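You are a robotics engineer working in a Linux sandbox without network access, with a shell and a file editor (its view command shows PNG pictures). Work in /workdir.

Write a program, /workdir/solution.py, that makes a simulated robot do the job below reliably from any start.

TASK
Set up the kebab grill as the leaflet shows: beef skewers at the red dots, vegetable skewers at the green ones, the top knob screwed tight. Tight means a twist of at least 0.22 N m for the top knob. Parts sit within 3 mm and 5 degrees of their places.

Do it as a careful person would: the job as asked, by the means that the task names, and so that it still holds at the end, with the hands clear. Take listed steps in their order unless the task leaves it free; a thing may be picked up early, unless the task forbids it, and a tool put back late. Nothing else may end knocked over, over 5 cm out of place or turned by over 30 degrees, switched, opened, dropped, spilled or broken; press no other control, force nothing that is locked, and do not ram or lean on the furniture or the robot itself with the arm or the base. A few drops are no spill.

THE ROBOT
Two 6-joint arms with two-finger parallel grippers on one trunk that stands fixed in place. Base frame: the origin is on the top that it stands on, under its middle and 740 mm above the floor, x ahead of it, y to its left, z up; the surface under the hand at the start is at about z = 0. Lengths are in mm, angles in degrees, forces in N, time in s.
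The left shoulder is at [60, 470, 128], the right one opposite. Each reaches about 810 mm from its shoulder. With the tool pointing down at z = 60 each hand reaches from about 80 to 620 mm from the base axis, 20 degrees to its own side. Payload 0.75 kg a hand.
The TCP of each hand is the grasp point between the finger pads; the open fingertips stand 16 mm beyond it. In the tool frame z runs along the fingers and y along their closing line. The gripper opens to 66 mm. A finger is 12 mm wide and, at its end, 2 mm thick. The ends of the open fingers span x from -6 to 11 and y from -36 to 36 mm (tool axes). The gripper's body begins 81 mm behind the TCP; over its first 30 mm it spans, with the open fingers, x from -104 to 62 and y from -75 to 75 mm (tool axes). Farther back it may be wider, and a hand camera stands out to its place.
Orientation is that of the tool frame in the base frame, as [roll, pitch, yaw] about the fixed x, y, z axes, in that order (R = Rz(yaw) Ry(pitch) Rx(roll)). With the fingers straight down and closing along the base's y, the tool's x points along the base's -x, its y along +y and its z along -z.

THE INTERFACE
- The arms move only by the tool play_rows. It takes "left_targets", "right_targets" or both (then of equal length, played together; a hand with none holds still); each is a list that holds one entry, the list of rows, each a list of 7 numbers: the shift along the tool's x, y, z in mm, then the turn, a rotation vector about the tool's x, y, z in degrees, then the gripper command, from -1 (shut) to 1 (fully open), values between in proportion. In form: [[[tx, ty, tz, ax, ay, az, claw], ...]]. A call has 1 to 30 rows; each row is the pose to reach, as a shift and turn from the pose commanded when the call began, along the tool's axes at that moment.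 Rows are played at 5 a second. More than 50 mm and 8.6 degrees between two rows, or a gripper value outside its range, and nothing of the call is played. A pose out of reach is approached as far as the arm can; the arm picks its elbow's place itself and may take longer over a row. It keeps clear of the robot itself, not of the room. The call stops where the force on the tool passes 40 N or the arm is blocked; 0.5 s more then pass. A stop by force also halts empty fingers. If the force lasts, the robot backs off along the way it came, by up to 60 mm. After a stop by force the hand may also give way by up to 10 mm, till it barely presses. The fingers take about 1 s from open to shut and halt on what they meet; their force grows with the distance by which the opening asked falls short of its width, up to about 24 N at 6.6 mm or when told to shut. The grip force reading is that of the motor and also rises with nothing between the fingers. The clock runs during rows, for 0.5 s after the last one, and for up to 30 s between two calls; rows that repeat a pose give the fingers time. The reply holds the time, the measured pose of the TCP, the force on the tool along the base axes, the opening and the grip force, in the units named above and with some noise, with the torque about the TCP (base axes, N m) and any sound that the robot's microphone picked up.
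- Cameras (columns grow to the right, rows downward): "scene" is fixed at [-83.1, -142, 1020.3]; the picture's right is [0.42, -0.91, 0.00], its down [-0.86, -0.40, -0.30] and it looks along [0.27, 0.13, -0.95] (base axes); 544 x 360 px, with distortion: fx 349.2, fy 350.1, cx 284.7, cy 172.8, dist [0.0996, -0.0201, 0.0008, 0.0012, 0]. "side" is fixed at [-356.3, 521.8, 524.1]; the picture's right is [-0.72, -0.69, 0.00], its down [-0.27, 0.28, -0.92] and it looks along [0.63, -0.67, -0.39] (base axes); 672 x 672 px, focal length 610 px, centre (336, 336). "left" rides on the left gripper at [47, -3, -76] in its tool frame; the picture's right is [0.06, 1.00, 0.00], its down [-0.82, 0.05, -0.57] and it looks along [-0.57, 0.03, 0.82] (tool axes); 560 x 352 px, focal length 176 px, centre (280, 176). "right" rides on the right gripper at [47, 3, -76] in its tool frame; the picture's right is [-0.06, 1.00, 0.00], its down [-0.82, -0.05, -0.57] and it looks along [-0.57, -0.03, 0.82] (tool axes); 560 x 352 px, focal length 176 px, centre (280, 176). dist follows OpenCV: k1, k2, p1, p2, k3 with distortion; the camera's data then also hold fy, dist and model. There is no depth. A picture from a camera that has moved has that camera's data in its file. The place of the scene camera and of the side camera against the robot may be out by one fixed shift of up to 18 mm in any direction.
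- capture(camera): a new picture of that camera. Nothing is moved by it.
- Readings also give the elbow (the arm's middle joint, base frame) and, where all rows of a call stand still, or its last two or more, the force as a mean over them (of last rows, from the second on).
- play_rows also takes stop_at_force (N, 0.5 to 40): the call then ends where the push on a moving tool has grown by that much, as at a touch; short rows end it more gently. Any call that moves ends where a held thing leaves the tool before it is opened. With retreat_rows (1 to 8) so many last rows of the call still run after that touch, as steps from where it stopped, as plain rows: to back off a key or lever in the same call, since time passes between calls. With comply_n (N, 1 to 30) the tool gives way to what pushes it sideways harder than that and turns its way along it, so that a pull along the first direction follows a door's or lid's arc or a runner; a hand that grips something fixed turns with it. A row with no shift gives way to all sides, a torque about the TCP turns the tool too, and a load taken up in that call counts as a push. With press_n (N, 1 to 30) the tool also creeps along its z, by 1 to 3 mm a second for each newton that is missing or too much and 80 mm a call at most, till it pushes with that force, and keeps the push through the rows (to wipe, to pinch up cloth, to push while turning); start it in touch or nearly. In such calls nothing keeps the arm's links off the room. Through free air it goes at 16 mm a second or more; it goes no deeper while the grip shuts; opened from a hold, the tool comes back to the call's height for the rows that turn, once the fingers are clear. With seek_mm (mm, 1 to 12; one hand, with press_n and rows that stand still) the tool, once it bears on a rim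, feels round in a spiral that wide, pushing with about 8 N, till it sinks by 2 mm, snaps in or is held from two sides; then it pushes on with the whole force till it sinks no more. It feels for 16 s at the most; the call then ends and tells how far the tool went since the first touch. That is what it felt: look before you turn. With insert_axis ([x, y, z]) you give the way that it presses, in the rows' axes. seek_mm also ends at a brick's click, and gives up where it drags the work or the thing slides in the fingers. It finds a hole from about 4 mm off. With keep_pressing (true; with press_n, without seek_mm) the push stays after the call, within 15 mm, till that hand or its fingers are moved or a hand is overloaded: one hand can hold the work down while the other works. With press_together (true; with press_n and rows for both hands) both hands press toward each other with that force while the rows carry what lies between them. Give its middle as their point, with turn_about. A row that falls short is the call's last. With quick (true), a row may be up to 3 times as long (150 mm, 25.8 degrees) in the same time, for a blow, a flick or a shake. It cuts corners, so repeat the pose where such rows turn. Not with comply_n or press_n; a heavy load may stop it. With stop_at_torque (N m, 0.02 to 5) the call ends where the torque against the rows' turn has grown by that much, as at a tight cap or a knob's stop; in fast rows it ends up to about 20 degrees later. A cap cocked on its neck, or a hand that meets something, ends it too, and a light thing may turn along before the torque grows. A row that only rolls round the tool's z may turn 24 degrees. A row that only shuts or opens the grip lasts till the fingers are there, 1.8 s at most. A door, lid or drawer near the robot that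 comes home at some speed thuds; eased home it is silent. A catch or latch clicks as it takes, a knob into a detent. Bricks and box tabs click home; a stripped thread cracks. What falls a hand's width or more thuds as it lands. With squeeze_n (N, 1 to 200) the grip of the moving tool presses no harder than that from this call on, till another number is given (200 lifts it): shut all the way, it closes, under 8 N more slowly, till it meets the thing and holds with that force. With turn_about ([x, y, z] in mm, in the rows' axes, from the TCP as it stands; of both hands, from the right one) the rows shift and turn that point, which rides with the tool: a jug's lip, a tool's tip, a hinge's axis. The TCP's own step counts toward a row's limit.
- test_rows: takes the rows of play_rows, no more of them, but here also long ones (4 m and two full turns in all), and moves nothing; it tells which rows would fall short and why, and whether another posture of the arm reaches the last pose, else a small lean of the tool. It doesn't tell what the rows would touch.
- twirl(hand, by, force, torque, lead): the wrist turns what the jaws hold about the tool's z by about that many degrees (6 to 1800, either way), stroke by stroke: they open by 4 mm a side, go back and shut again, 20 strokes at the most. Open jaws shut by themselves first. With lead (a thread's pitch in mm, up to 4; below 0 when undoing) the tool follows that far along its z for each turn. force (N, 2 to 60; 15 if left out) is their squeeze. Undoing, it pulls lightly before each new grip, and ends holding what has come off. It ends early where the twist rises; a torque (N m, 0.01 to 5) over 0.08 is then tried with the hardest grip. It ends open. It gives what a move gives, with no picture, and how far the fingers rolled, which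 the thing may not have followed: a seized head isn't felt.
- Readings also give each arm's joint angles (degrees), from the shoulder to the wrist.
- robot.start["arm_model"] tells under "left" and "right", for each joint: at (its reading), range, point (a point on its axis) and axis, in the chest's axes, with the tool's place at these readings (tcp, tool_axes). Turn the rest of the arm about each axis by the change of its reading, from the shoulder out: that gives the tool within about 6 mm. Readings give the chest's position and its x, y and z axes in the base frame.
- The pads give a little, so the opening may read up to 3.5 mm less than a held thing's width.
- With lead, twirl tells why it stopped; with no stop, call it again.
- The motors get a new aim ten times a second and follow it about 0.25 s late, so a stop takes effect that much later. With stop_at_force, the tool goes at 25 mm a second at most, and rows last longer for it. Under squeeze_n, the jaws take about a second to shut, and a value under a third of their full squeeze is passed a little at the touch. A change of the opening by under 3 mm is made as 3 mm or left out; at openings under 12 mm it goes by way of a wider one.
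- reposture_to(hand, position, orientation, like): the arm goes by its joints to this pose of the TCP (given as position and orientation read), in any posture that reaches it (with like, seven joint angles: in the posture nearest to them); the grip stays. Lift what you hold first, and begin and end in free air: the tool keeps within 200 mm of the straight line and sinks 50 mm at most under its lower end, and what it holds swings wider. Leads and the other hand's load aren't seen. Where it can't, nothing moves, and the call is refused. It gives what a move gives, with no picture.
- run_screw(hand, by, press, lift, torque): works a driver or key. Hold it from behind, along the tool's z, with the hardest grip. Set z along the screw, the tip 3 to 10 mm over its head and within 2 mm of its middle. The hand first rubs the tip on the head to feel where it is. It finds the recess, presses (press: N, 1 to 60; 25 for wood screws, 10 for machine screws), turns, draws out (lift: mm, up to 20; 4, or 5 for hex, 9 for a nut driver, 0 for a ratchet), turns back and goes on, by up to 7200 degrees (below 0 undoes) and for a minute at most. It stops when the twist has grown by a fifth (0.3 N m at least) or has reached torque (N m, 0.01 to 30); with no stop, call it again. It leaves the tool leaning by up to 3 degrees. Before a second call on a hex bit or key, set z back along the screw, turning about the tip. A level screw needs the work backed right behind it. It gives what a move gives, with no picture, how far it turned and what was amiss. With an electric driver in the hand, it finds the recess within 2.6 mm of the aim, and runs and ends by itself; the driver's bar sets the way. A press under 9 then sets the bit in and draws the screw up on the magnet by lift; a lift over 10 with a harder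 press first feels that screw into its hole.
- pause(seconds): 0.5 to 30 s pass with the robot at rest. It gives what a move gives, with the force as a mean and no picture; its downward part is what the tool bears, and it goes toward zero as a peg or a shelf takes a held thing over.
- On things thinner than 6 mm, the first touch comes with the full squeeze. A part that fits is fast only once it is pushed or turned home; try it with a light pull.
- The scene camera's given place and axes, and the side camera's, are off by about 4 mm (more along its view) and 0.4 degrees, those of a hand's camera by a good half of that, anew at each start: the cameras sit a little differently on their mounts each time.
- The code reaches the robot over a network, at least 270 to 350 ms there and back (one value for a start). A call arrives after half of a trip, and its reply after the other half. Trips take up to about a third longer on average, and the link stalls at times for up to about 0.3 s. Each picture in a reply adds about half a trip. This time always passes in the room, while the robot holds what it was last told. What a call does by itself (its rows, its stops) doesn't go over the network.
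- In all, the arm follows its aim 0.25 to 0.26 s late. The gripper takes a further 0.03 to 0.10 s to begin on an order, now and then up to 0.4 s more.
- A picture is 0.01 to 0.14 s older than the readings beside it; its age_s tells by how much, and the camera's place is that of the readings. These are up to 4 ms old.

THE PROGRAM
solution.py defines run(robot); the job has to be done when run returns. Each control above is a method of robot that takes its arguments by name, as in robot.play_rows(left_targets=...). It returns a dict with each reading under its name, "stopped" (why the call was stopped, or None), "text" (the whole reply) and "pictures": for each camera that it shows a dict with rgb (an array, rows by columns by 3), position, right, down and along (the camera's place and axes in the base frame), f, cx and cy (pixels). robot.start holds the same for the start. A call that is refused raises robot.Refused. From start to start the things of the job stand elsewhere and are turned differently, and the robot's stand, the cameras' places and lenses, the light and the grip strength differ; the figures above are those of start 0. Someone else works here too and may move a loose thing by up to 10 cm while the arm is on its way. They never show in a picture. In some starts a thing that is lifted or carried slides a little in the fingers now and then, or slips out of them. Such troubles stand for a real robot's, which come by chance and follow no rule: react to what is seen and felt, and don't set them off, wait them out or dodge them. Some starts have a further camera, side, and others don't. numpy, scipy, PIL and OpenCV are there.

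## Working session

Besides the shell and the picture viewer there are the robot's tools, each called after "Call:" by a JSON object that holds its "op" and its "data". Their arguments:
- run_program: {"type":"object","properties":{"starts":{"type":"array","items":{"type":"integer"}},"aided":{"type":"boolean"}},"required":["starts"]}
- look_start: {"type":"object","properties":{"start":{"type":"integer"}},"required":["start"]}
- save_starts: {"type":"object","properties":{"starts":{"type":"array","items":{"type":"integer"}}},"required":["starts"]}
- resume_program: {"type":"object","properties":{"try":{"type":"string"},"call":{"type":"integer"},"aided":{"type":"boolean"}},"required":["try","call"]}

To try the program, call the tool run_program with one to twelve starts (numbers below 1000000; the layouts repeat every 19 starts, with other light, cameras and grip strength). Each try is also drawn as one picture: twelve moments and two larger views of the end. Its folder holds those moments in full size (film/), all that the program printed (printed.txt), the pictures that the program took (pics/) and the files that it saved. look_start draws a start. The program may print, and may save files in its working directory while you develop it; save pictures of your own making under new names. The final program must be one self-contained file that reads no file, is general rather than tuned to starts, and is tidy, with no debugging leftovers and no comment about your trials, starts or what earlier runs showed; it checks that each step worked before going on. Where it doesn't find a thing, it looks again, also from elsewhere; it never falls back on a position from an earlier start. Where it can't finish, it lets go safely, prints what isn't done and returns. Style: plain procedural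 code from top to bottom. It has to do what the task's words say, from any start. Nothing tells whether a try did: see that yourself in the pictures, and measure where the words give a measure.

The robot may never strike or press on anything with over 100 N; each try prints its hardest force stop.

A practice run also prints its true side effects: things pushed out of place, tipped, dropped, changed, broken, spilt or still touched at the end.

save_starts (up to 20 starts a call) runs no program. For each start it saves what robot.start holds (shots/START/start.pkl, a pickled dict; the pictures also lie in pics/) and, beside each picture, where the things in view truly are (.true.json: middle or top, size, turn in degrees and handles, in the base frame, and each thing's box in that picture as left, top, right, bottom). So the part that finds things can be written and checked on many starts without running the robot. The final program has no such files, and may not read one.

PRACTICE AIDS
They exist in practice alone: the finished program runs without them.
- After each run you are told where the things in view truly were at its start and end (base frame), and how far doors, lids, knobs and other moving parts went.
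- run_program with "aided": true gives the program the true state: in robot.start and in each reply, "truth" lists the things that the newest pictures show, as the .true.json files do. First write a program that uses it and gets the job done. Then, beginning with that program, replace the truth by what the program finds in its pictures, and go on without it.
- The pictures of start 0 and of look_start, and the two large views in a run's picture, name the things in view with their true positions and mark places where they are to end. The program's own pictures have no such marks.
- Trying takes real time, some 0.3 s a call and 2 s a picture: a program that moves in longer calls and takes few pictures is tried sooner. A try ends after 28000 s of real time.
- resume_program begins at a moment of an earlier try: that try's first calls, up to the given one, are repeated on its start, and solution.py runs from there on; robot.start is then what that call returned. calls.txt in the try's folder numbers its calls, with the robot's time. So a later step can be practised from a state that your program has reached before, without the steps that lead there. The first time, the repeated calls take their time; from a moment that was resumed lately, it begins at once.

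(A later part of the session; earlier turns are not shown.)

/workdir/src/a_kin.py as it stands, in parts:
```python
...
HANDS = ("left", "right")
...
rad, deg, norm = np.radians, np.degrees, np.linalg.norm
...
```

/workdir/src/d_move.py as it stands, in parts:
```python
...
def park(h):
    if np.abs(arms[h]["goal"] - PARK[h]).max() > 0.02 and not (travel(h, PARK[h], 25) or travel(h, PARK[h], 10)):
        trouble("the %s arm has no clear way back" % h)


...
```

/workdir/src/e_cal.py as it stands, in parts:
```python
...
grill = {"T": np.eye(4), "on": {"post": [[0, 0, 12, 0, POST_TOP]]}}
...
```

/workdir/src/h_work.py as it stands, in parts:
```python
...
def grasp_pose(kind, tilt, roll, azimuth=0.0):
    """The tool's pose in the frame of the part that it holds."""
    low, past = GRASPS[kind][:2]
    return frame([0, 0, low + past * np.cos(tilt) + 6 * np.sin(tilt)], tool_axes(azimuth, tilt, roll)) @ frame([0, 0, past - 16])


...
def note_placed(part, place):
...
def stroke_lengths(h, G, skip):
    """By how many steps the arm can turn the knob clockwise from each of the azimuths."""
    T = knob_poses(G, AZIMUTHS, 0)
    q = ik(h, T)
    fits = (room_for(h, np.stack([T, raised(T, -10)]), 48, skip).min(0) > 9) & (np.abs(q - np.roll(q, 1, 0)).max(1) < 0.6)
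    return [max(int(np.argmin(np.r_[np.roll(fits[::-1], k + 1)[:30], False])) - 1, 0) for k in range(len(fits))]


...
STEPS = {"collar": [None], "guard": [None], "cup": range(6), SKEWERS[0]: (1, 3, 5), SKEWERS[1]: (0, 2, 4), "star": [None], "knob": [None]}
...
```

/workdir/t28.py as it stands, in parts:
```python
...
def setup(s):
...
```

```bash
cd /workdir && cat src/g_survey.py src/g_zlost.py
```

```text
# ---------------------------------------------------------------- survey of the table from above

CELL = 2.5
GRID = np.stack(np.meshgrid(np.arange(-100, 760, CELL), np.arange(-560, 560, CELL), [0.0], indexing="ij"), -1)[:, :, 0]
PATCH = np.stack(np.meshgrid(*[np.arange(-50, 51) * CELL] * 2, indexing="ij"), -1)
RACK = np.array([[i * 62.0, j * 62.0, 0] for i in (-1, 0, 1) for j in (-0.5, 0.5)])


def add_shades(view):
    """Adds maps of how grey, light, red and green each pixel is against the wood of the table."""
    logs = np.log(view["rgb"] + 6)
    warm, plum, light = logs @ [1, 0, -1], logs @ [1, -2, 1], logs.mean(-1)
    table = GRID[(GRID[..., 0] > 0) & (GRID[..., 0] < 560) & (np.abs(GRID[..., 1]) < 400)][::7]
    uv = project(view, table)
    wood = sample(np.dstack([warm, plum, light]).astype(np.float32), uv[sample(view["open"], uv) > 0.99])
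    wood = np.median(wood[wood[:, 0] >= np.percentile(wood[:, 0], 45)], 0)
    view["shades"] = np.dstack([np.clip((wood[0] - warm - 0.04) / 0.28, 0, 1), np.clip(light - wood[2], -1, 1),
                                np.clip((plum - wood[1] - 0.15) / 0.4, 0, 1), np.clip((wood[1] - plum - 0.15) / 0.3, 0, 1)]).astype(np.float32)
    return view


def from_above(view, z):
    return sample(view["shades"], project(view, GRID + [0, 0, z]))


def band(r0, r1, at=(0, 0)):
    r = norm(PATCH - at, axis=-1)
    return np.clip(np.minimum(r - r0 if r0 else CELL, r1 - r) / CELL + 0.5, 0, 1)


def mean_in(image, mask):
    return cv2.filter2D(image, -1, (mask / mask.sum()).astype(np.float32), borderType=cv2.BORDER_REPLICATE)


def peaks(score, least, apart, count):
    """Places and heights of the best peaks of a score map."""
    score, found = score.copy(), []
    while len(found) < count and score.max() > least:
        at = GRID.reshape(-1, 3)[np.argmax(score)]
        found.append((at, float(score.max())))
        score[norm(GRID - at, axis=-1) < apart] = -9
    return found


def spot_base(view):
    top = from_above(view, PLATE)
    both = top[..., 0] + top[..., 1]
    found = peaks(np.minimum(mean_in(top[..., 0], band(60, 97)), mean_in(both, band(85, 99)) - mean_in(both, band(104, 116))), 0.45, 200, 1)
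    return found[0][0] if found else None


def star_mask(yaw, grow):
    mask = band(0, 12 + grow)
    for a in yaw + np.arange(6) * np.pi / 3:
        along, across = PATCH @ [np.cos(a), np.sin(a)], PATCH @ [-np.sin(a), np.cos(a)]
        spoke = np.clip((2.5 + grow - np.abs(across)) / CELL + 0.5, 0, 1) * (along > 0) * (along < PEGS - 9)
        mask = np.maximum.reduce([mask, spoke, band(max(8 - grow, 0), 11 + grow, polar(PEGS, a)[:2])])
    return mask


def ring_score(view, r, z):
    """How well the picture's edges run round a level circle about each place."""
    top = cv2.GaussianBlur(sample(view["rgb"], project(view, GRID + [0, 0, z])), (0, 0), 0.6)
    slope = ((cv2.Sobel(top, -1, 0, 1) + 1j * cv2.Sobel(top, -1, 1, 0)) ** 2).mean(-1) / 64
    slope /= np.abs(slope) + 9
    kernel = band(r - 2.5, r + 2.5)
    kernel = kernel * np.exp(2j * bearing(PATCH)) / kernel.sum()
    return sum(cv2.filter2D(np.float32(f(slope)), -1, np.float32(f(kernel))) for f in (np.real, np.imag))


def part_scores(view):
    """For each kind of part, how well it would explain the picture at each place, and how much this picture counts there."""
    grey, light = np.moveaxis(from_above(view, 12)[..., :2], -1, 0)
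    body, hole, round_it = mean_in(grey, band(15, 25)), mean_in(grey, band(0, 8)), mean_in(grey, band(31, 40))
    scores = {"cup": np.minimum(body, hole + 0.1) - round_it,
              "collar": body - round_it - 0.8 * hole + 0.4 * mean_in(light, band(15, 25)),
              "knob": np.minimum(mean_in(grey, band(0, 14)) - mean_in(grey, band(21, 29)), -1.3 * mean_in(light, band(0, 6))),
              "guard": ring_score(view, 22, 164)}
    grey = from_above(view, 4)[..., 0]
    scores["star"] = np.max([mean_in(grey, star_mask(a, 0)) - 1.5 * mean_in(grey, band(0, 82) * (1 - star_mask(a, 5)))
                             for a in rad(np.arange(0, 60, 5))], 0)
    eye = view["T"][:3, 3]
    steep = np.float32((eye[2] / norm(GRID - eye, axis=-1)) ** 4)
    return {kind: (score, steep * sample(view["open"], project(view, GRID + [0, 0, SHAPES[kind][0][2]]))) for kind, score in scores.items()}


def skewer_scores(view):
    """How well a beef or a vegetable skewer, standing at each place, would explain the picture."""
    return np.mean([from_above(view, z)[..., 2:] for z in np.arange(50, 195, 12)], 0)


def spot_rack(view):
    food = skewer_scores(view).max(-1)
    food = mean_in(food, band(0, 6)) - 0.7 * mean_in(food, band(22, 34))
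    yaws = rad(np.arange(0, 180, 3))
    racks = np.array([mean_in(food, sum(band(0, 3, p[:2]) for p in RACK @ turn(2, a).T)) for a in yaws])
    found = peaks(racks.max(0), 0.12, 200, 1)
    return frame(found[0][0], turn(2, yaws[np.argmax(racks.max((1, 2)))])) if found else None


def spot_leaflet(view):
    """The middle of the leaflet's foot, with x into the leaflet, and the foot's length; None if it isn't seen."""
    top = from_above(view, 5)
    paper = (cv2.GaussianBlur(top[..., 0], (0, 0), 1) > 0.4) & (GRID[..., 0] > 380) & (GRID[..., 0] < 680)
    paper |= (top[..., 2:].max(-1) > 0.2) | (top[..., 1] < -0.5)
    paper = ndimage.binary_opening(ndimage.binary_fill_holes(paper & (GRID[..., 0] > 380)), np.ones((27, 45)))
    labels, n = ndimage.label(paper & (np.abs(GRID[..., 1]) < 480))
    if not n:
        return None
    paper = labels == 1 + np.argmax(np.bincount(labels.ravel())[1:])
    columns = np.flatnonzero(paper.any(0))
    foot = GRID[paper.argmax(0)[columns], columns]
    foot = foot[foot[:, 0] < np.percentile(foot[:, 0], 20) + 25]
    slope, x = np.polyfit(foot[:, 1], foot[:, 0], 1)
    y = (foot[0, 1] + foot[-1, 1]) / 2
    return frame([x + slope * y, y, 0], turn(2, -np.arctan(slope))), foot[-1, 1] - foot[0, 1]


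def best_views(views, kind, T, count=2):
    """The hand pictures that show a place best."""
    top = SHAPES[kind][-1][2]
    P = apply(T, np.r_[polar(SHAPES[kind][-1][0], np.arange(6.0), top), [[0, 0, top / 2]]])
    walls = walls_round(T)
    rated = [((sample(v["open"], project(v, P)) * unblocked(v["T"][:3, 3], P, walls)).mean() ** 4 * v["T"][2, 3]
              / norm(v["T"][:3, 3] - P[-1]) ** 2, i) for i, v in enumerate(views) if "hand" in v]
    return [views[i] for worth, i in sorted(rated, reverse=True)[:count] if worth > 4e-4]


def add_heat(heat, view):
    """Adds a picture's evidence for standing parts to the sums."""
    for kind, (score, weight) in part_scores(add_shades(view)).items():
        heat[kind] = heat.get(kind, 0) + np.float32([score * weight, weight])
    del view["shades"]


def look_down(at, top=0.0, size=40.0, distances=(170, 340)):
    """A picture of a place from above, by the hand that gets there; None if neither does."""
    P = at + np.r_[polar(size, np.arange(6.0), top), [[0, 0, 0]]]
    for h in sorted(HANDS, key=lambda h: norm(SHOULDER[h] - at) + dice.uniform(0, 120)):
        park(OTHER[h])
        view = peer(h, P, walls_round(frame(at)), distances, (50, 88))
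        if view:
            return view
    return None


def on_table(at):
    return frame([at[0], at[1], grill["T"][2, 3]])


def vacant(score, lost=None):
    """The score map without the places that are taken or out of reach."""
    taken = [[*grill["T"][:2, 3], 112], [0, 0, 70]] + [[*p[:2], 40] for p in posts["rack"]] + [[*SHOULDER[h][:2], 115] for h in HANDS]
    taken += [[*p["T"][:2, 3], SHAPES[p["kind"]][0][0] + 12] for p in parts if not p["placed"] and p is not lost]
    score = score * (GRID[..., 0] > -40) * (np.abs(GRID[..., 1]) < 520)
    for x, y, r in taken:
        score[np.hypot(GRID[..., 0] - x, GRID[..., 1] - y) < r] = 0
    return score


def find_standing(views, heat, kind, count):
    """Poses of up to so many parts of a kind; doubtful ones get a closer look."""
    found, doubtful = [], []
    for at, height in peaks(vacant(heat[kind][0] / (heat[kind][1] + 0.2)), 0.15, 40, count + 6):
        shown = best_views(views, kind, on_table(at)) if height > {"collar": 0.2, "guard": 0.25}.get(kind, 0.35) else []
        T, share = locate(shown, kind, on_table(at), 12) if shown else (None, 0)
        if share > 0.6:
            found.append((share + height, T))
        else:
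            doubtful.append((height, on_table(at)))
    for height, T in doubtful[:4]:
        view = look_down(T[:3, 3], SHAPES[kind][-1][2]) if len(found) < count else None
        if view:
            views.append(view)
            T, share = locate([view], kind, T, 14)
            log("doubt", kind, height, share, T[:3, 3])
            found += [(share, T)] * int(share > 0.6 or share + height > 1.25)
    return [T for _, T in sorted(found, key=lambda f: -f[0])[:count]]


def note_rack(scene):
    """Finds the full rack in the scene picture and notes its skewers."""
    rack = spot_rack(add_shades(scene))
    if rack is None:
        trouble("the skewers aren't found")
    places = apply(rack, RACK)
    posts["rack"] = np.array([[*p[:2], r, 0, top] for r, top in ((11, 38), (36, 9)) for p in places])
    food = np.array([skewer_scores(scene)[norm(GRID - p, axis=-1) < 7].mean(0) for p in places])
    parts[:] = [p for p in parts if p["kind"] not in SKEWERS]
    for k, p in enumerate(places[np.argsort(food[:, 1] - food[:, 0])]):
        add_part(SKEWERS[k // 3], raised(on_table(p), IN_RACK))


def stand_clear():
    """Marks what is fixed in the room and takes both hands out of the picture."""
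    posts["mast"] = np.array([[0, 0, 55, 0, 110], [-20, 0, 45, 0, 250], [-60, 0, 45, 200, 400], [-110, 0, 50, 350, 600]], float)
    slabs["wall"] = frame([800, 0, 0]), np.array([150, 2000, 2000])
    slabs["other kit"] = frame([450, 750, 0]), np.array([250, 300, 220])
    slabs["odds and ends"] = frame([420, 550, 0]), np.array([270, 205, 35])
    slabs["leaflet"] = frame([440, -170, 0], turn(1, rad(28))) @ frame([100, 0, 160]), np.array([100, 280, 170])
    slabs["unknown"] = frame([380, 0, 0]), np.array([320, 320, 205])
    for h in HANDS:
        renew_aim(h)
        T = arms[h]["T"]
        a = bearing(T[:3, 3] - SHOULDER[h])
        glide(h, frame(T[:3, 3] + polar(-45, a, 60), turn(2, a) @ turn(1, rad(-12)) @ turn(2, -a) @ T[:3, :3]), 1.0)
    slabs["tall"] = frame([275, 40, 0]), np.array([70, 90, 260])
    for h in HANDS:
        park(h)


def survey():
    """Finds the base, the leaflet and the rack, calibrates the arms and finds all parts."""
    for attempt in range(4):
        scene = add_shades(look("scene"))
        at, rack = spot_base(scene), spot_rack(scene)
        if at is None or rack is None:
            continue
        grill["T"] = frame(at)
        slabs.pop("tall", None)
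        mark_base(25)
        slabs["unknown"] = frame([380, 0, 0]), np.array([280, 300, 165])
        posts["rack"] = np.array([[*p[:2], 35, 0, 205] for p in apply(rack, RACK)])
        views = calibrate()
        if views:
            break
        for h in HANDS:
            correct_arm(h, np.zeros(6), arms[h]["given mount"])
    else:
        trouble("the grill's base or the skewers aren't found")
    bot["scene shift"] = frame(np.r_[grill["T"][:2, 3] - at[:2], 0])
    scene = look("scene")
    bot["first scene"] = scene["rgb"]
    note_rack(scene)
    leaflet = spot_leaflet(scene)
    if leaflet is not None:
        slabs["leaflet"] = leaflet[0] @ frame([-10, 0, 0], turn(1, rad(28))) @ frame([100, 0, 160]), np.array([100, leaflet[1] / 2 + 15, 170])
    heat = {}
    for view in [scene] + views:
        add_heat(heat, view)
    for kind, count in (("star", 1), ("guard", 1), ("collar", 1), ("cup", 6), ("knob", 1)):
        for T in find_standing(views, heat, kind, count):
            add_part(kind, T)
    del slabs["unknown"]



# ---------------------------------------------------------------- looking for a part that is lost

# tilts at which a part can come to rest, each with the height of its foot's middle
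RESTS = {"collar": ((0, 0), (180, 21), (90, 28), (30, 14)), "guard": ((0, 0), (90, 22.5)), "star": ((0, 0),),
         "cup": ((0, 0), (118, 29.4), (75, 21), (180, 42), (22, 8)), "knob": ((0, 0), (180, 21.4), (90, 16.5)),
         **{k: ((90, 13), (75, 3), (105, 54)) for k in SKEWERS}}


def hide_known(view):
    """Marks the things whose places are known as unseen in a picture."""
    for x, y, r, foot, top in np.vstack([*posts.values(), *[arm_posts(h) for h in HANDS if h != view.get("hand")]]):
        P = np.vstack([polar(1.05 * r + 2, np.arange(12) * np.pi / 6, z) for z in np.linspace(foot, top, 4)]) + [x, y, 0]
        P = P[apply(inv(view["T"]), P)[:, 2] > 20]
        if len(P):
            cover(view, P, 1)
    T, half = slabs["leaflet"]
    P = apply(T, half * np.array([[-0.9, y, z] for y in np.linspace(-1, 1, 7) for z in np.linspace(-1, 1, 7)]))
    P = P[apply(inv(view["T"]), P)[:, 2] > 20]
    if len(P):
        cover(view, P, 1)


def strange_map(view, kind):
    """How much the picture shows, at each place, of something that may be a lost part of that kind."""
    view = dict(view, open=view["open"].copy())
    hide_known(view)
    logs = cv2.GaussianBlur(np.log(view["rgb"] + 20), (0, 0), 0.8)
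    busy = np.clip(norm(np.dstack([cv2.Sobel(logs, -1, 1, 0), cv2.Sobel(logs, -1, 0, 1)]), axis=-1) / 1.2 - 0.15, 0, 1)
    busy = food_map(view, kind) if kind in SKEWERS else busy
    if "hand" not in view:
        change = logs - cv2.GaussianBlur(np.log(bot["first scene"] + 20), (0, 0), 0.8)
        busy = busy * np.clip(cv2.dilate(norm(change - np.median(change, (0, 1)), axis=-1), np.ones((3, 3))) / 0.15 - 0.5, 0, 1)
    busy = sample(np.float32(busy * view["open"]), project(view, GRID + 15 * UP))
    busy = mean_in(busy, band(0, size_of(kind)) + band(0, 0.6 * size_of(kind))) * size_of(kind) / 25
    return busy * (GRID[..., 0] > -60) * (GRID[..., 0] < 660) * (np.abs(GRID[..., 1]) < 500)


def size_of(kind):
    return max(SHAPES[kind][0][0], SHAPES[kind][-1][2] / 2.5)


def search(view, kind, at):
    """Looks for a part that has come to rest in any way about a place; returns its pose and the share of its edges that agree."""
    out, length = norm((at - grill["T"][:3, 3])[:2]), SHAPES[kind][-1][2]
    floors = grill["T"][2, 3] + np.array([0] * int(out > RIM - 25) + [PLATE] * int(out < RIM))
    yaws = rad(np.arange(0, 180, 4) if kind == "guard" else np.arange(0, 360, 6 if kind in SKEWERS else 10))
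    starts = np.array([frame([at[0], at[1], floor], turn(2, yaw)) @ frame([-length / 2 * np.sin(rad(tilt)), 0, z], turn(1, rad(tilt)))
                       for floor in floors for tilt, z in RESTS[kind] for yaw in (yaws if tilt % 180 else [0])])
    if kind not in SKEWERS:
        return locate([view], kind, starts, 36 if kind == "guard" else 26, tries=20)
    poses = np.vstack([shifted(T, 28, 4) for T in starts])
    score = food_scores(view, kind, poses) - 0.4 * np.abs(poses[:, 2, 2])
    return locate([view], kind, poses[np.argsort(-score)[:8]], 12, tries=8) if score.max() > 0.3 else (starts[0], 0.0)


def nearness(at, scale):
    return 1 / (1 + (norm((GRID - at)[..., :2], axis=-1) / scale) ** 2)


def scan(view, part, spot, guesses):
    """The best pose of a part that a hand's picture shows, among the guesses or about a spot, and the share of its edges that agree."""
    kind = part["kind"]
    found = [locate([view], kind, guesses, 9, 2.0) if len(guesses) else (None, 0.0)]
    if found[0][1] > 0.65:
        return found[0]
    places = [at for at, _ in peaks(strange_map(view, kind) * nearness(spot, 90), 0.08, 1.8 * size_of(kind), 2)]
    found += [search(view, kind, at) for at in places + [spot] * int(norm((spot - grill["T"][:3, 3])[:2]) < RIM + 40)]
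    if kind not in SKEWERS:
        score, weight = part_scores(add_shades(view))[kind]
        found += [locate([view], kind, on_table(at), 14) for at, _ in peaks(vacant(score * (weight > 0.1), part) * nearness(spot, 150), 0.15, 40, 2)]
    others = np.array([p["T"][:3, 3] for p in parts if p is not part] + [[0, 0, 0]])
    return max(found, key=lambda f: f[1] if f[1] and norm(others - f[0][:3, 3], axis=1).min() > 9 else 0)


def find_again(part, last, guesses):
    """Looks for a part: where it may well be, where the scene has changed, and then all over the table."""
    kind, top = part["kind"], SHAPES[part["kind"]][-1][2]
    posts.pop(part["name"], None)
    changes = peaks(strange_map(look("scene"), kind) * nearness(last, 200), 0.05, 1.8 * size_of(kind), 3)
    likely = [(at, []) for at, height in changes if height > 0.25] + [(G[0, :3, 3], G) for G in guesses]
    likely += [(at, []) for at, height in changes if height <= 0.25] + [(last, [])]
    rest = sorted((np.array([x, y, 0.0]) for x in (110, 290, 470) for y in (-330, -160, 10, 180, 330)), key=lambda at: norm(at - last))
    slabs["unknown"] = on_table(last), np.array([170, 170, top + 15])
    log("LOOK FOR", part["name"], last, str([(tuple(int(c) for c in at[:2]), round(x, 2)) for at, x in changes]))
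    for spot, poses in 2 * likely + [(at, []) for at in rest]:
        view = look_down(spot, 10, 1.3 * size_of(kind), (150 + top, 340 + top / 2))
        T, share = scan(view, part, spot, poses) if view else (None, 0.0)
        log("scan", spot, share, *([T[:3, 3], deg(np.arccos(T[2, 2]))] if share else []))
        if share > 0.62:
            break
    del slabs["unknown"]
    if share <= 0.62:
        trouble("the %s isn't found" % kind)
    part["T"] = T
    mark_part(part)


def fit_base(view, spread):
    """Follows shifts of the base in a hand's picture; False if the picture shows that the base isn't there."""
    B = grill["T"]
    shot = view, lambda u: inv(B @ nudge(np.r_[u[:3], 0, 0, u[3]])) @ view["T"], base_edges
    u, _, share, count = fit([shot], np.zeros(4), [spread, spread, 0.4, spread / 160])
    log("base", share, count, u * [1, 1, 1, 57])
    if share > 0.6 and count > 14:
        grill["T"] = B @ nudge([u[0], u[1], 0, 0, 0, u[3]])
        mark_base()
    return share > 0.4 or count < 25


def find_base(h):
    """Has a free hand look, from afar and then from near, where the base has gone."""
    for attempt in range(4):
        B = grill["T"]
        slabs["unknown"] = B, np.array([120, 120, STUD_TOP])
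        view = peer(h, apply(B, polar(RIM, np.arange(6.0), PLATE)), posts["mast"], (280, 450), (40, 85))
        del slabs["unknown"]
        at = spot_base(add_shades(view)) if view else None
        grill["T"] = B if at is None or attempt == 3 else on_table(at) @ frame(R=B[:3, :3])
        sight = sight_base(view, True) if view else None
        T = view["T"] @ inv(sight[0]) if sight else B
        grill["T"] = on_table(T[:3, 3]) @ frame(R=turn(2, bearing(T[:3, 0])))
        log("FIND BASE", at, T[:3, 3] - B[:3, 3], deg(bearing(T[:3, 0]) - bearing(B[:3, 0])))
        if sight:
            fit_base(view, 4.0)
            mark_base()
            view = peer(h, apply(grill["T"], polar(RIM, np.arange(6.0), PLATE)), posts["mast"], (170, 300), (40, 85))
            if view is None or fit_base(view, 3.0):
                break
    park(h)
```

```bash
cd /workdir && sed -n 345,362p src/h_work.py; cat src/x_dev.py src/y_full.py dry.py fake.py t28.py t41.py lib.py
```

```text
        view = look(h)
        if kind not in SKEWERS:
            measure_hold(h, part, view)
        if not base_in_place(h, view):
            find_base(OTHER[h])
            spin = None
            continue
        seat = seat_of(kind, place) @ spin
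        side = watch(h, part) if kind in SKEWERS else None
        G = sight_skewer(h, part, side, True) if side else None
        if G is not None:
            hold(h, part, G)
        aside = polar(4.0, bearing((seat @ part["grasp"])[:3, 2]) + np.pi * attempt) * (kind in SKEWERS and attempt > (3 if side else 0))
        leans = [(p["T"] - seat_of(p["kind"], p["place"]))[:3, 3] @ round_post(p["place"]) for p in parts if p["kind"] in SKEWERS and p["placed"]]
        if lower(h, part, frame(aside) @ seat @ frame(R=turn(2, np.mean(leans) / PEGS if kind == "star" else 0))):
            G = sight_skewer(h, part, look(OTHER[h]), False) if side else None
            tip = np.zeros(3) if G is None else apply(inv(seat) @ arms[h]["T"], inv(G)[:3, 3])
            if norm(tip[:2]) < 8 and tip[2] < 12:
import pickle, time, traceback, base64
LOG=[]; META=[]; COUNT={'calls':0,'pics':0}
np.set_printoptions(precision=1,suppress=True,linewidth=200)
def log(*a):
    if len(LOG)%10==0: open('log.txt','w').write('\n'.join(LOG)+'\n')
    LOG.append('%d %.0fs p%d '%(COUNT['calls'],bot['reply']['clock'],COUNT['pics'])+' '.join('%.2f'%x if isinstance(x,(float,np.floating)) else str(np.array(x)).replace('\n','') if isinstance(x,list) else str(x) for x in a))
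class Spy:
    def __init__(s,r): s.r=r; s.start=r.start; s.Refused=r.Refused
    def __getattr__(s,n):
        def f(**k):
            COUNT['calls']+=1; COUNT['pics']+=n=='capture'
            o=getattr(s.r,n)(**k)
            if n!='capture':
                if o.get('stopped') or n not in('play_rows','pause','reposture_to'): log(n,'|',o.get('stopped'),'|',o['text'][:400] if n!='play_rows' else '')
                TRACE.append((COUNT['calls'],n,{a:b for a,b in o.items() if a not in('pictures','truth')}))
            else:
                TRUTH[COUNT['pics']]=o.get('truth')
                if COUNT['pics']==1: log('keys',str(list(o)))
            return o
        return f
TRACE=[]; TRUTH={}; STATES={}
_look=look
def look(camera):
    v=_look(camera); v['n']=COUNT['pics']; v['opening']=arms[camera]['opening'] if camera in HANDS else 0; META.append(v)
    if len(META)>26: [META[-27].pop(k,None) for k in ('rgb','open','shades','slope')]
    return v
def checkpoint(tag):
    STATES[COUNT['calls']]=pickle.dumps(dict(arms=arms,posts=posts,slabs=slabs,grill={k:x for k,x in grill.items()},parts=parts,count=COUNT,bot={k:x for k,x in bot.items() if k not in('robot','reply')})); log('CHECKPOINT',tag)
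def restore(robot,blob):
    S=pickle.loads(base64.b64decode(blob)); bot['robot']=robot
    for d,k in ((arms,'arms'),(posts,'posts'),(slabs,'slabs'),(grill,'grill'),(COUNT,'count')): d.clear(); d.update(S[k])
    bot.update(S['bot']); parts[:]=S['parts']; COUNT['pics']=0; call('pause',seconds=0.5)
def run(robot):
    t0=time.time()
    try: dev_main(Spy(robot))
    except Exception: LOG.append(traceback.format_exc()[-900:]); print(LOG[-1][-90:])
    finally:
        open('log.txt','w').write('\n'.join(LOG)+'\n')
        keep=[{k:x for k,x in v.items() if k not in('rgb','open','shades','scores','slope')} for v in META]
        pickle.dump(dict(views=keep,arms=arms,grill=grill,parts=parts,posts=posts,trace=TRACE,truth=TRUTH,states=STATES),open('out.pkl','wb'))
        import resource; R=resource.getrusage(0); print('real %.0f cpu %.0f+%.0f MB %d'%(time.time()-t0,R.ru_utime,R.ru_stime,R.ru_maxrss/1000))
def dev_main(robot):
    wake(robot); stand_clear(); survey(); log('survey',' '.join('%s%d,%d'%(p['name'][:2],*p['T'][:2,3]) for p in parts)); checkpoint('survey')
    assemble()
    h=bot['hand']; arm=arms[h]; T0=arm['T']; B=grill['T']
    for k in range(0,12):
        play(h,[ik(h,B@frame(R=turn(2,rad(-3*k)))@inv(B)@T0)]*3); m=bot['reply'][h+'_moment']
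        log('more',3*k,100*np.array(m),deg(arm['goal']-arm['q']),deg(rotvec(arm['T'][:3,:3]@T0[:3,:3].T)),arm['opening'],bot['reply']['text'].count('sound'))
        if m[2]>0.6: break
    set_grip(h,50,2); arm['load']=np.zeros((0,4)); renew_aim(h); glide(h,arm['T']@frame([0,0,-BACK])); check_base(look(h),h); park(h); look('scene')
exec(open('t28.py').read().split("if __name__")[0])
OUT=[]
def log(*a):
    if a[0]=='MOUNT': OUT.append('%s:%s%d%s/%d'%(a[1][:2],a[3][0],round(a[5]),a[6][0],a[4]))
    if a[0]=='bring' and not a[1]: OUT.append('FREE')
    if a[0]=='TROUBLE': OUT.append('TROUBLE %s'%a[1]); raise Exception(a[1])
    if a[0]=='peer': OUT.append('(%.1f %d %.2f)'%(a[2],a[3],a[5]))
    if a[0] in('PINCH','PUT DOWN'): OUT.append(str(a))
    if a[0]=='range': OUT.append('range %d'%(a[2]-a[1]))
def checkpoint(t): pass
locate=lambda v,k,T,*a,**kw:(T.reshape(-1,4,4)[0],1.0)
measure_hold=lambda h,p,v:None
sight_skewer=lambda *a:None
fit_base=lambda v,s:True
holding=lambda h,p:True
sits_well=lambda p,k:on_seat(p,k)
_fo=foot_of
foot_of=lambda h,p,s:np.maximum(_fo(h,p,s),[-99,-99,0])
_watch=watch
def watch(h,p):
    v=_watch(h,p)
    if v is None: OUT.append('(NONE)')
    return v
_sd=screw_down
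def screw_down(p):
    try: _sd(p)
    except RuntimeError as e: OUT.append(str(e)[-12:]); p['tight']=True
if __name__=='__main__':
  for s in map(int,sys.argv[1:]):
    R=setup(s); OUT.clear(); t0=time.time()
    if not any(p['kind']=='star' for p in parts): add_part('star',frame([560,170,0]))
    try: assemble(); finish()
    except Exception as e:
        import traceback; OUT.append(traceback.format_exc()[-600:])
    print(s,' '.join(OUT),'sim %.0f cpu %.0fs'%(R.clock,time.time()-t0),flush=True)
# offline robot: perfect joints, checks the row limits; pictures are blank
import json
def truth(s):
    th={}
    for f in glob.glob('/workdir/shots/%d/pics/*.true.json'%(s%19)):
        for t in json.load(open(f))['things']: th[(t['name'],tuple(t['centre']))]=t
    return list(th.values())
class Fake:
    class Refused(Exception): pass
    def __init__(s,n,scene=None):
        s.start=pickle.load(open('/workdir/shots/%d/start.pkl'%n,'rb')); s.start['truth']=truth(n); s.scene=scene
        s.cmd={h:read_pose(s.start,h) for h in HANDS}; s.mount={h:inv(s.cmd[h])@make_view(s.start['pictures'][h])['T'] for h in HANDS}
        s.open={h:66. for h in HANDS}; s.clock=0; s.calls=0; s.pics=0; s.width={h:0 for h in HANDS}; s.way={h:np.zeros(6) for h in HANDS}
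        s.q={h:ik(h,s.cmd[h]) for h in HANDS}
    def step(s,h,T):
        qc=ik(h,T); assert norm(fk(h,qc)[:3,3]-T[:3,3])<0.1,'out of reach'
        assert np.abs(qc-s.q[h]).max()<0.5,'jump'
        g=weight_torques(h,qc); c=qc+GIVE*g; b=STICK+[0,rad(.065)*abs(g[1]),0,0,0,0]; s.q[h]=np.clip(s.q[h],c-b,c+b)
    def reply(s):
        r={'clock':s.clock,'stopped':None,'text':''}; s.calls+=1
        for h in HANDS:
            T=fk(h,s.q[h]); r.update({h+'_position':T[:3,3].tolist(),h+'_orientation':Rotation.from_matrix(T[:3,:3]).as_euler('xyz',degrees=True).tolist(),h+'_opening':max(s.open[h],s.width[h]),h+'_force':[0,0,0],h+'_moment':[0,0,0],h+'_grasp_force':0})
        return r
    def play_rows(s,left_targets=None,right_targets=None,**k):
        for h,t in (('left',left_targets),('right',right_targets)):
            if t is None: continue
            rows=np.array(t[0]); assert 1<=len(rows)<=30,len(rows); prev=s.cmd[h]
            for r in rows:
                T=s.cmd[h]@frame(r[:3],Rotation.from_rotvec(rad(r[3:6])).as_matrix()); D=inv(prev)@T; w=deg(rotvec(D[:3,:3]))
                assert norm(D[:3,3])<=50 and norm(w)<=8.6 and -1<=r[6]<=1,('row too long',norm(D[:3,3]),w)
                prev=T; s.step(h,T)
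            s.cmd[h]=prev; s.open[h]=(rows[-1,6]+1)*33; s.clock+=.2*len(rows)+.9
        return s.reply()
    def reposture_to(s,hand,position,orientation):
        s.cmd[hand]=frame(position,Rotation.from_euler('xyz',orientation,degrees=True).as_matrix()); s.step(hand,s.cmd[hand]); s.clock+=1.7
        return s.reply()
    def pause(s,seconds): s.clock+=seconds; return s.reply()
    def capture(s,camera):
        p=dict(s.start['pictures'][camera]); s.pics+=1
        if camera in HANDS:
            T=fk(camera,s.q[camera])@s.mount[camera]; p.update(position=T[:3,3],right=T[:3,0],down=T[:3,1],along=T[:3,2])
        elif s.scene is not None: p=s.scene
        return {'pictures':{camera:p}}
# planning over all layouts with the true places
exec(open('lib.py').read()); exec(open('fake.py').read())
K={'heater collar':'collar','heater guard':'guard','drip cup':'cup','top star':'star','beef skewer':'beef skewer','vegetable skewer':'vegetable skewer'}
def setup(s):
    posts.clear(); slabs.clear(); parts.clear(); grill['on']={"post": [[0, 0, 12, 0, POST_TOP]]}
    R=Fake(s); wake(R); stand_clear(); del slabs['tall'],slabs['unknown']
    slabs['leaflet']=frame([490,-180,0],turn(1,rad(28)))@frame([100,0,160]),np.array([100,230,170])
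    seen=[]
    for t in truth(s):
        c=np.array(t['centre'][:2]+[0.])
        if any(n==t['name'] and norm(c-p)<10 for n,p in seen): continue
        seen.append((t['name'],c))
        if 'base' in t['name']: grill['T']=frame(c,turn(2,dice.uniform(0,2)))
        elif t['name'] in K: add_part(K[t['name']],frame(c+UP*(12 if 'skewer' in t['name'] else 0)))
    add_part('knob',frame([430,-110,0])); mark_base()
    posts['rack']=np.array([[*p['T'][:2,3],11,0,38] for p in parts if p['kind'] in SKEWERS])
    return R
def log(*a): pass
if __name__=='__main__':
  for s in map(int,sys.argv[1:]):
    setup(s); out=[]; t0=time.time()
    for kind,ks in (('collar',[None]),('guard',[None]),('cup',range(6)),(SKEWERS[0],(1,3,5)),(SKEWERS[1],(0,2,4)),('star',[None]),('knob',[None])):
        seats=[seat_of(kind,k) for k in ks]
        while seats:
            loose=[p for p in parts if p['kind']==kind and not p['placed']]
            if not loose: break
            seat,part,h,G,room=choose_move(loose,seats); seats=[x for x in seats if x is not seat]; part['placed']=True
            out.append('%s:%s%d%s/%d'%(kind[:2],h[0],round(deg(np.arccos(-G[2,2]))),'u' if G[2,0]<0 else 'o',room))
            grill["on"][part["name"]] = [[*apply(inv(grill["T"]), seat[:3, 3])[:2], r, SEATS[kind][0] + foot, SEATS[kind][0] + top] for r, foot, top in SHAPES[kind]]; mark_base()
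    print(s,' '.join(out),'%.0fs'%(time.time()-t0),flush=True)
import re,sys,glob
for d in sys.argv[2:]:
    L=open(d+'/log.txt').read().split('MOUNT ')[1:]
    for b in L:
        if sys.argv[1] not in b.split('\n')[0]: continue
        ls=b.split('\n'); print(d[-2:],re.sub(r'\s+',' ',ls[0].split('[')[0]))
        out=''
        for l in ls[1:]:
            w=l.split(); 
            if len(w)<4: continue
            r=re.sub(r'\s+',' ',' '.join(w[3:])).replace('[ ','[').replace(' ]',']')
            if w[3]=='hold': out+='\n    '+w[2]+' '+re.sub(r'hold [a-z ]*','',r)+' z:'
            elif w[3]=='at': out+=' %s'%r.split('[')[1].split(']')[0].split()[2]
            elif w[3]=='wiggle': out+=' w%s'%w[5]
            elif w[3] in('PLACED','TROUBLE','shut'): out+=' | '+w[2]+' '+re.sub(r'PLACED [a-z ]*\d','PLACED',r)
        print('  ',out)
import glob,pickle,sys,time
exec(''.join(open(f).read() for f in sorted(glob.glob('/workdir/src/[a-h]_*.py'))))
from v import sheet
np.set_printoptions(precision=2,suppress=True,linewidth=200)
def draw(v,T,e,scale=3,crop=None,dim=True):
    im=cv2.resize(np.clip(v['rgb']*((0.7+0.3*v['open'][...,None]) if dim else 1),0,255).astype(np.uint8),None,fx=scale,fy=scale,interpolation=cv2.INTER_CUBIC)
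    if e is not None and len(e):
        for p in (project(v,e[:,:3],T)+.5)*scale-.5: cv2.circle(im,(int(round(p[0])),int(round(p[1]))),1 if scale>2 else 0,(255,0,255),-1)
    if crop is not None:
        pad=400*scale; im=np.pad(im,((pad,pad),(pad,pad),(0,0))); x0,y0=[int(np.clip(c,-380,700)*scale)+pad for c in crop[:2]]
        im=im[y0:y0+int((crop[3]-crop[1])*scale),x0:x0+int((crop[2]-crop[0])*scale)]
    return np.ascontiguousarray(im)
def load_out(d):
    O=pickle.load(open(d+'/out.pkl','rb'))
    for v in O.get('views',[]): v['rgb']=v['rgb'].astype(np.float32); v['open']=v['open'].astype(np.float32)
    return O
def load_run(d):
    from PIL import Image
    O=pickle.load(open(d+'/out.pkl','rb')); files=sorted(f for f in glob.glob(d+'/pics/*.png') if not f.split('/')[-1].startswith('000'))
    V={}
    for v,f in zip(O['views'],files):
        v['rgb']=np.asarray(Image.open(f).convert('RGB'),np.float32); v['open']=np.ones(v['rgb'].shape[:2],np.float32); V[v['n']]=v
        if 'hand' in v: cover_fingers(v,O['arms'][v['hand']]['mount'],v['opening'])
    O['V']=V; return O
def held_pic(v,scale=2,crop=(140,20,420,300),G='G1'):
    if G in v:
        C=v[G]@inv(v['holder'])@v['T']; return draw(v,C,np.vstack([part_edges(v['kind'],C),v.get('food',np.zeros((0,12)))]),scale,crop,False)
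    return draw(v,None,None,scale,crop,False)
posts['mast']=np.array([[0,0,55,0,110.]])
```

```bash
cd /workdir && cat > t70.py <<'EOF'
exec(open('t28.py').read().split("if __name__")[0])
for s in range(19):
    setup(s)
    for kind in STEPS:
        for p,k in zip([p for p in parts if p['kind']==kind],STEPS[kind]): note_placed(p,k)
    for h in HANDS: park(h)
    out=[]
    for h in HANDS:
        for tilt in (0,10,20,28,36):
            G=grasp_pose('knob',rad(tilt),0); out.append(max(stroke_lengths(h,G,['knob 1'])))
    print(s,grill['T'][:2,3],out)
EOF
OMP_NUM_THREADS=1 python t70.py; git -C /workdir log 2>/dev/null | head -3; grep -n "def screw_down" -A45 bak/src_010b/h_work.py | head -80
```

```text
0 [310.  -8.] [0, 0, 10, 13, 13, 0, 6, 12, 14, 15]
1 [229. 104.] [29, 29, 27, 23, 22, 0, 0, 0, 3, 8]
2 [240.  50.] [29, 28, 22, 21, 20, 0, 0, 8, 11, 13]
3 [318.   8.] [0, 4, 12, 14, 15, 0, 0, 10, 12, 14]
4 [270.  69.] [29, 29, 23, 21, 21, 0, 0, 0, 7, 10]
5 [273. -16.] [0, 3, 12, 14, 14, 0, 16, 16, 16, 18]
6 [238.  12.] [29, 18, 18, 18, 18, 0, 11, 14, 16, 16]
7 [310.  40.] [0, 17, 17, 17, 17, 0, 0, 4, 8, 12]
8 [248.  83.] [29, 29, 25, 23, 21, 0, 0, 0, 6, 10]
9 [289.  22.] [0, 14, 16, 16, 18, 0, 0, 10, 12, 14]
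10 [245.  89.] [29, 29, 25, 23, 22, 0, 0, 0, 6, 9]
11 [280.  12.] [0, 13, 15, 17, 17, 0, 3, 11, 13, 15]
12 [310. -10.] [0, 0, 10, 12, 14, 0, 7, 13, 14, 15]
13 [316.  28.] [0, 12, 15, 16, 17, 0, 0, 6, 10, 12]
14 [279.  21.] [0, 16, 17, 17, 17, 0, 0, 10, 13, 14]
15 [232.  80.] [29, 29, 25, 23, 21, 0, 0, 0, 8, 10]
16 [296.  19.] [0, 12, 15, 16, 16, 0, 0, 9, 12, 13]
17 [295. -14.] [0, 0, 11, 13, 14, 0, 12, 14, 16, 16]
18 [234.  17.] [29, 20, 19, 19, 19, 0, 9, 14, 15, 16]
262:def screw_down(seat, z):
263-    """Turns the knob down the stud, stroke by stroke, till it is tight."""
264-    ways = [(h, grasp_pose("knob", rad(tilt), 0)) for h in HANDS for tilt in (20, 28)]
265-    lengths = np.array([[stroke_length(fits, k) for k in range(36)] for fits in (stroke_room(h, seat, G) for h, G in ways)])
266-    i, k = np.unravel_index(np.argmax(lengths - np.array([0, 2, 0, 2])[:, None]), lengths.shape)
267-    (h, G), high, low = ways[i], AZIMUTHS[k], AZIMUTHS[k] - lengths[i, k] * AZIMUTHS[1]
268-    arm, middle = arms[h], (high + low) / 2
269-    log("range", deg(low), deg(high), z, i)
270-    park(OTHER[h])
271-    set_grip(h, 52)
272-    if not travel(h, ik(h, knob_poses(seat, G, middle, z) @ frame([0, 0, -BACK]))):
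273-        trouble("there is no way back to the knob")
274-    T, share = locate([look(h)], "knob", raised(seat, z), 3, 3.0)
275-    log("knob at", share, apply(inv(seat), T[:3, 3]))
276-    glide(h, knob_poses(seat, G, middle, z), 0.3)
277-    bot["hand"] = h
278-    for stroke in range(int(14 * 2 * np.pi / (high - low))):
279-        follow(h, ik(h, knob_poses(seat, G, np.linspace(low if stroke else middle, high, 60), z)), 1.15)
280-        settle(h, (0, 0, 8), 1.5, 2)
281-        if stroke % 3 == 0:
282-            T, share = locate([look(h)], "knob", raised(seat, z), 3, 3.0)
283-            log("knob at", share, apply(inv(seat), T[:3, 3]))
284-        set_grip(h, 0)
285-        drop = PITCH * (high - low) / (2 * np.pi)
286-        stopped = follow(h, ik(h, knob_poses(seat, G, np.linspace(high, low, 60), np.linspace(z, z - drop, 60))), 1.0, stop_at_torque=0.2)
287-        z = max(z - drop, -12)
288-        log("stroke", stroke, stopped, z, apply(inv(seat), apply(arm["T"], inv(G)[:3, 3])), bot["reply"][h + "_force"], 100 * np.array(bot["reply"][h + "_moment"]), arm["opening"])
289-        if stopped:
290-            return True
291-        set_grip(h, 46)
292-    return False
293-
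294-
295-def mount(place, part, h, G, room):
296-    kind = part["kind"]
297-    _, entry, top = SEATS[kind]
298-    log("MOUNT", part["name"], place, h, room, deg(np.arccos(-G[2, 2])), "under" if G[2, 0] < 0 else "over", deg(ik(h, part["T"] @ G)))
299-    if room < 1:
300-        trouble("there is no room to take the " + kind)
301-    take(h, part, G)
302-    turns = frame(R=turn(2, AZIMUTHS[::6] if kind == "star" else AZIMUTHS))
303-    spin = turns[bring(h, part, seat_of(kind, place) @ turns, top)]
304-    for attempt in range(8 if kind in SKEWERS else 3):
305-        check_base(measure_hold(h, part), h)
306-        seat = seat_of(kind, place) @ spin
307-        aside = polar(5.5, bearing(seat[:3, :3] @ part["grasp"][:3, 2]) + np.pi * attempt + attempt // 2 * np.pi / 3) * (kind in SKEWERS and attempt > 1)
```

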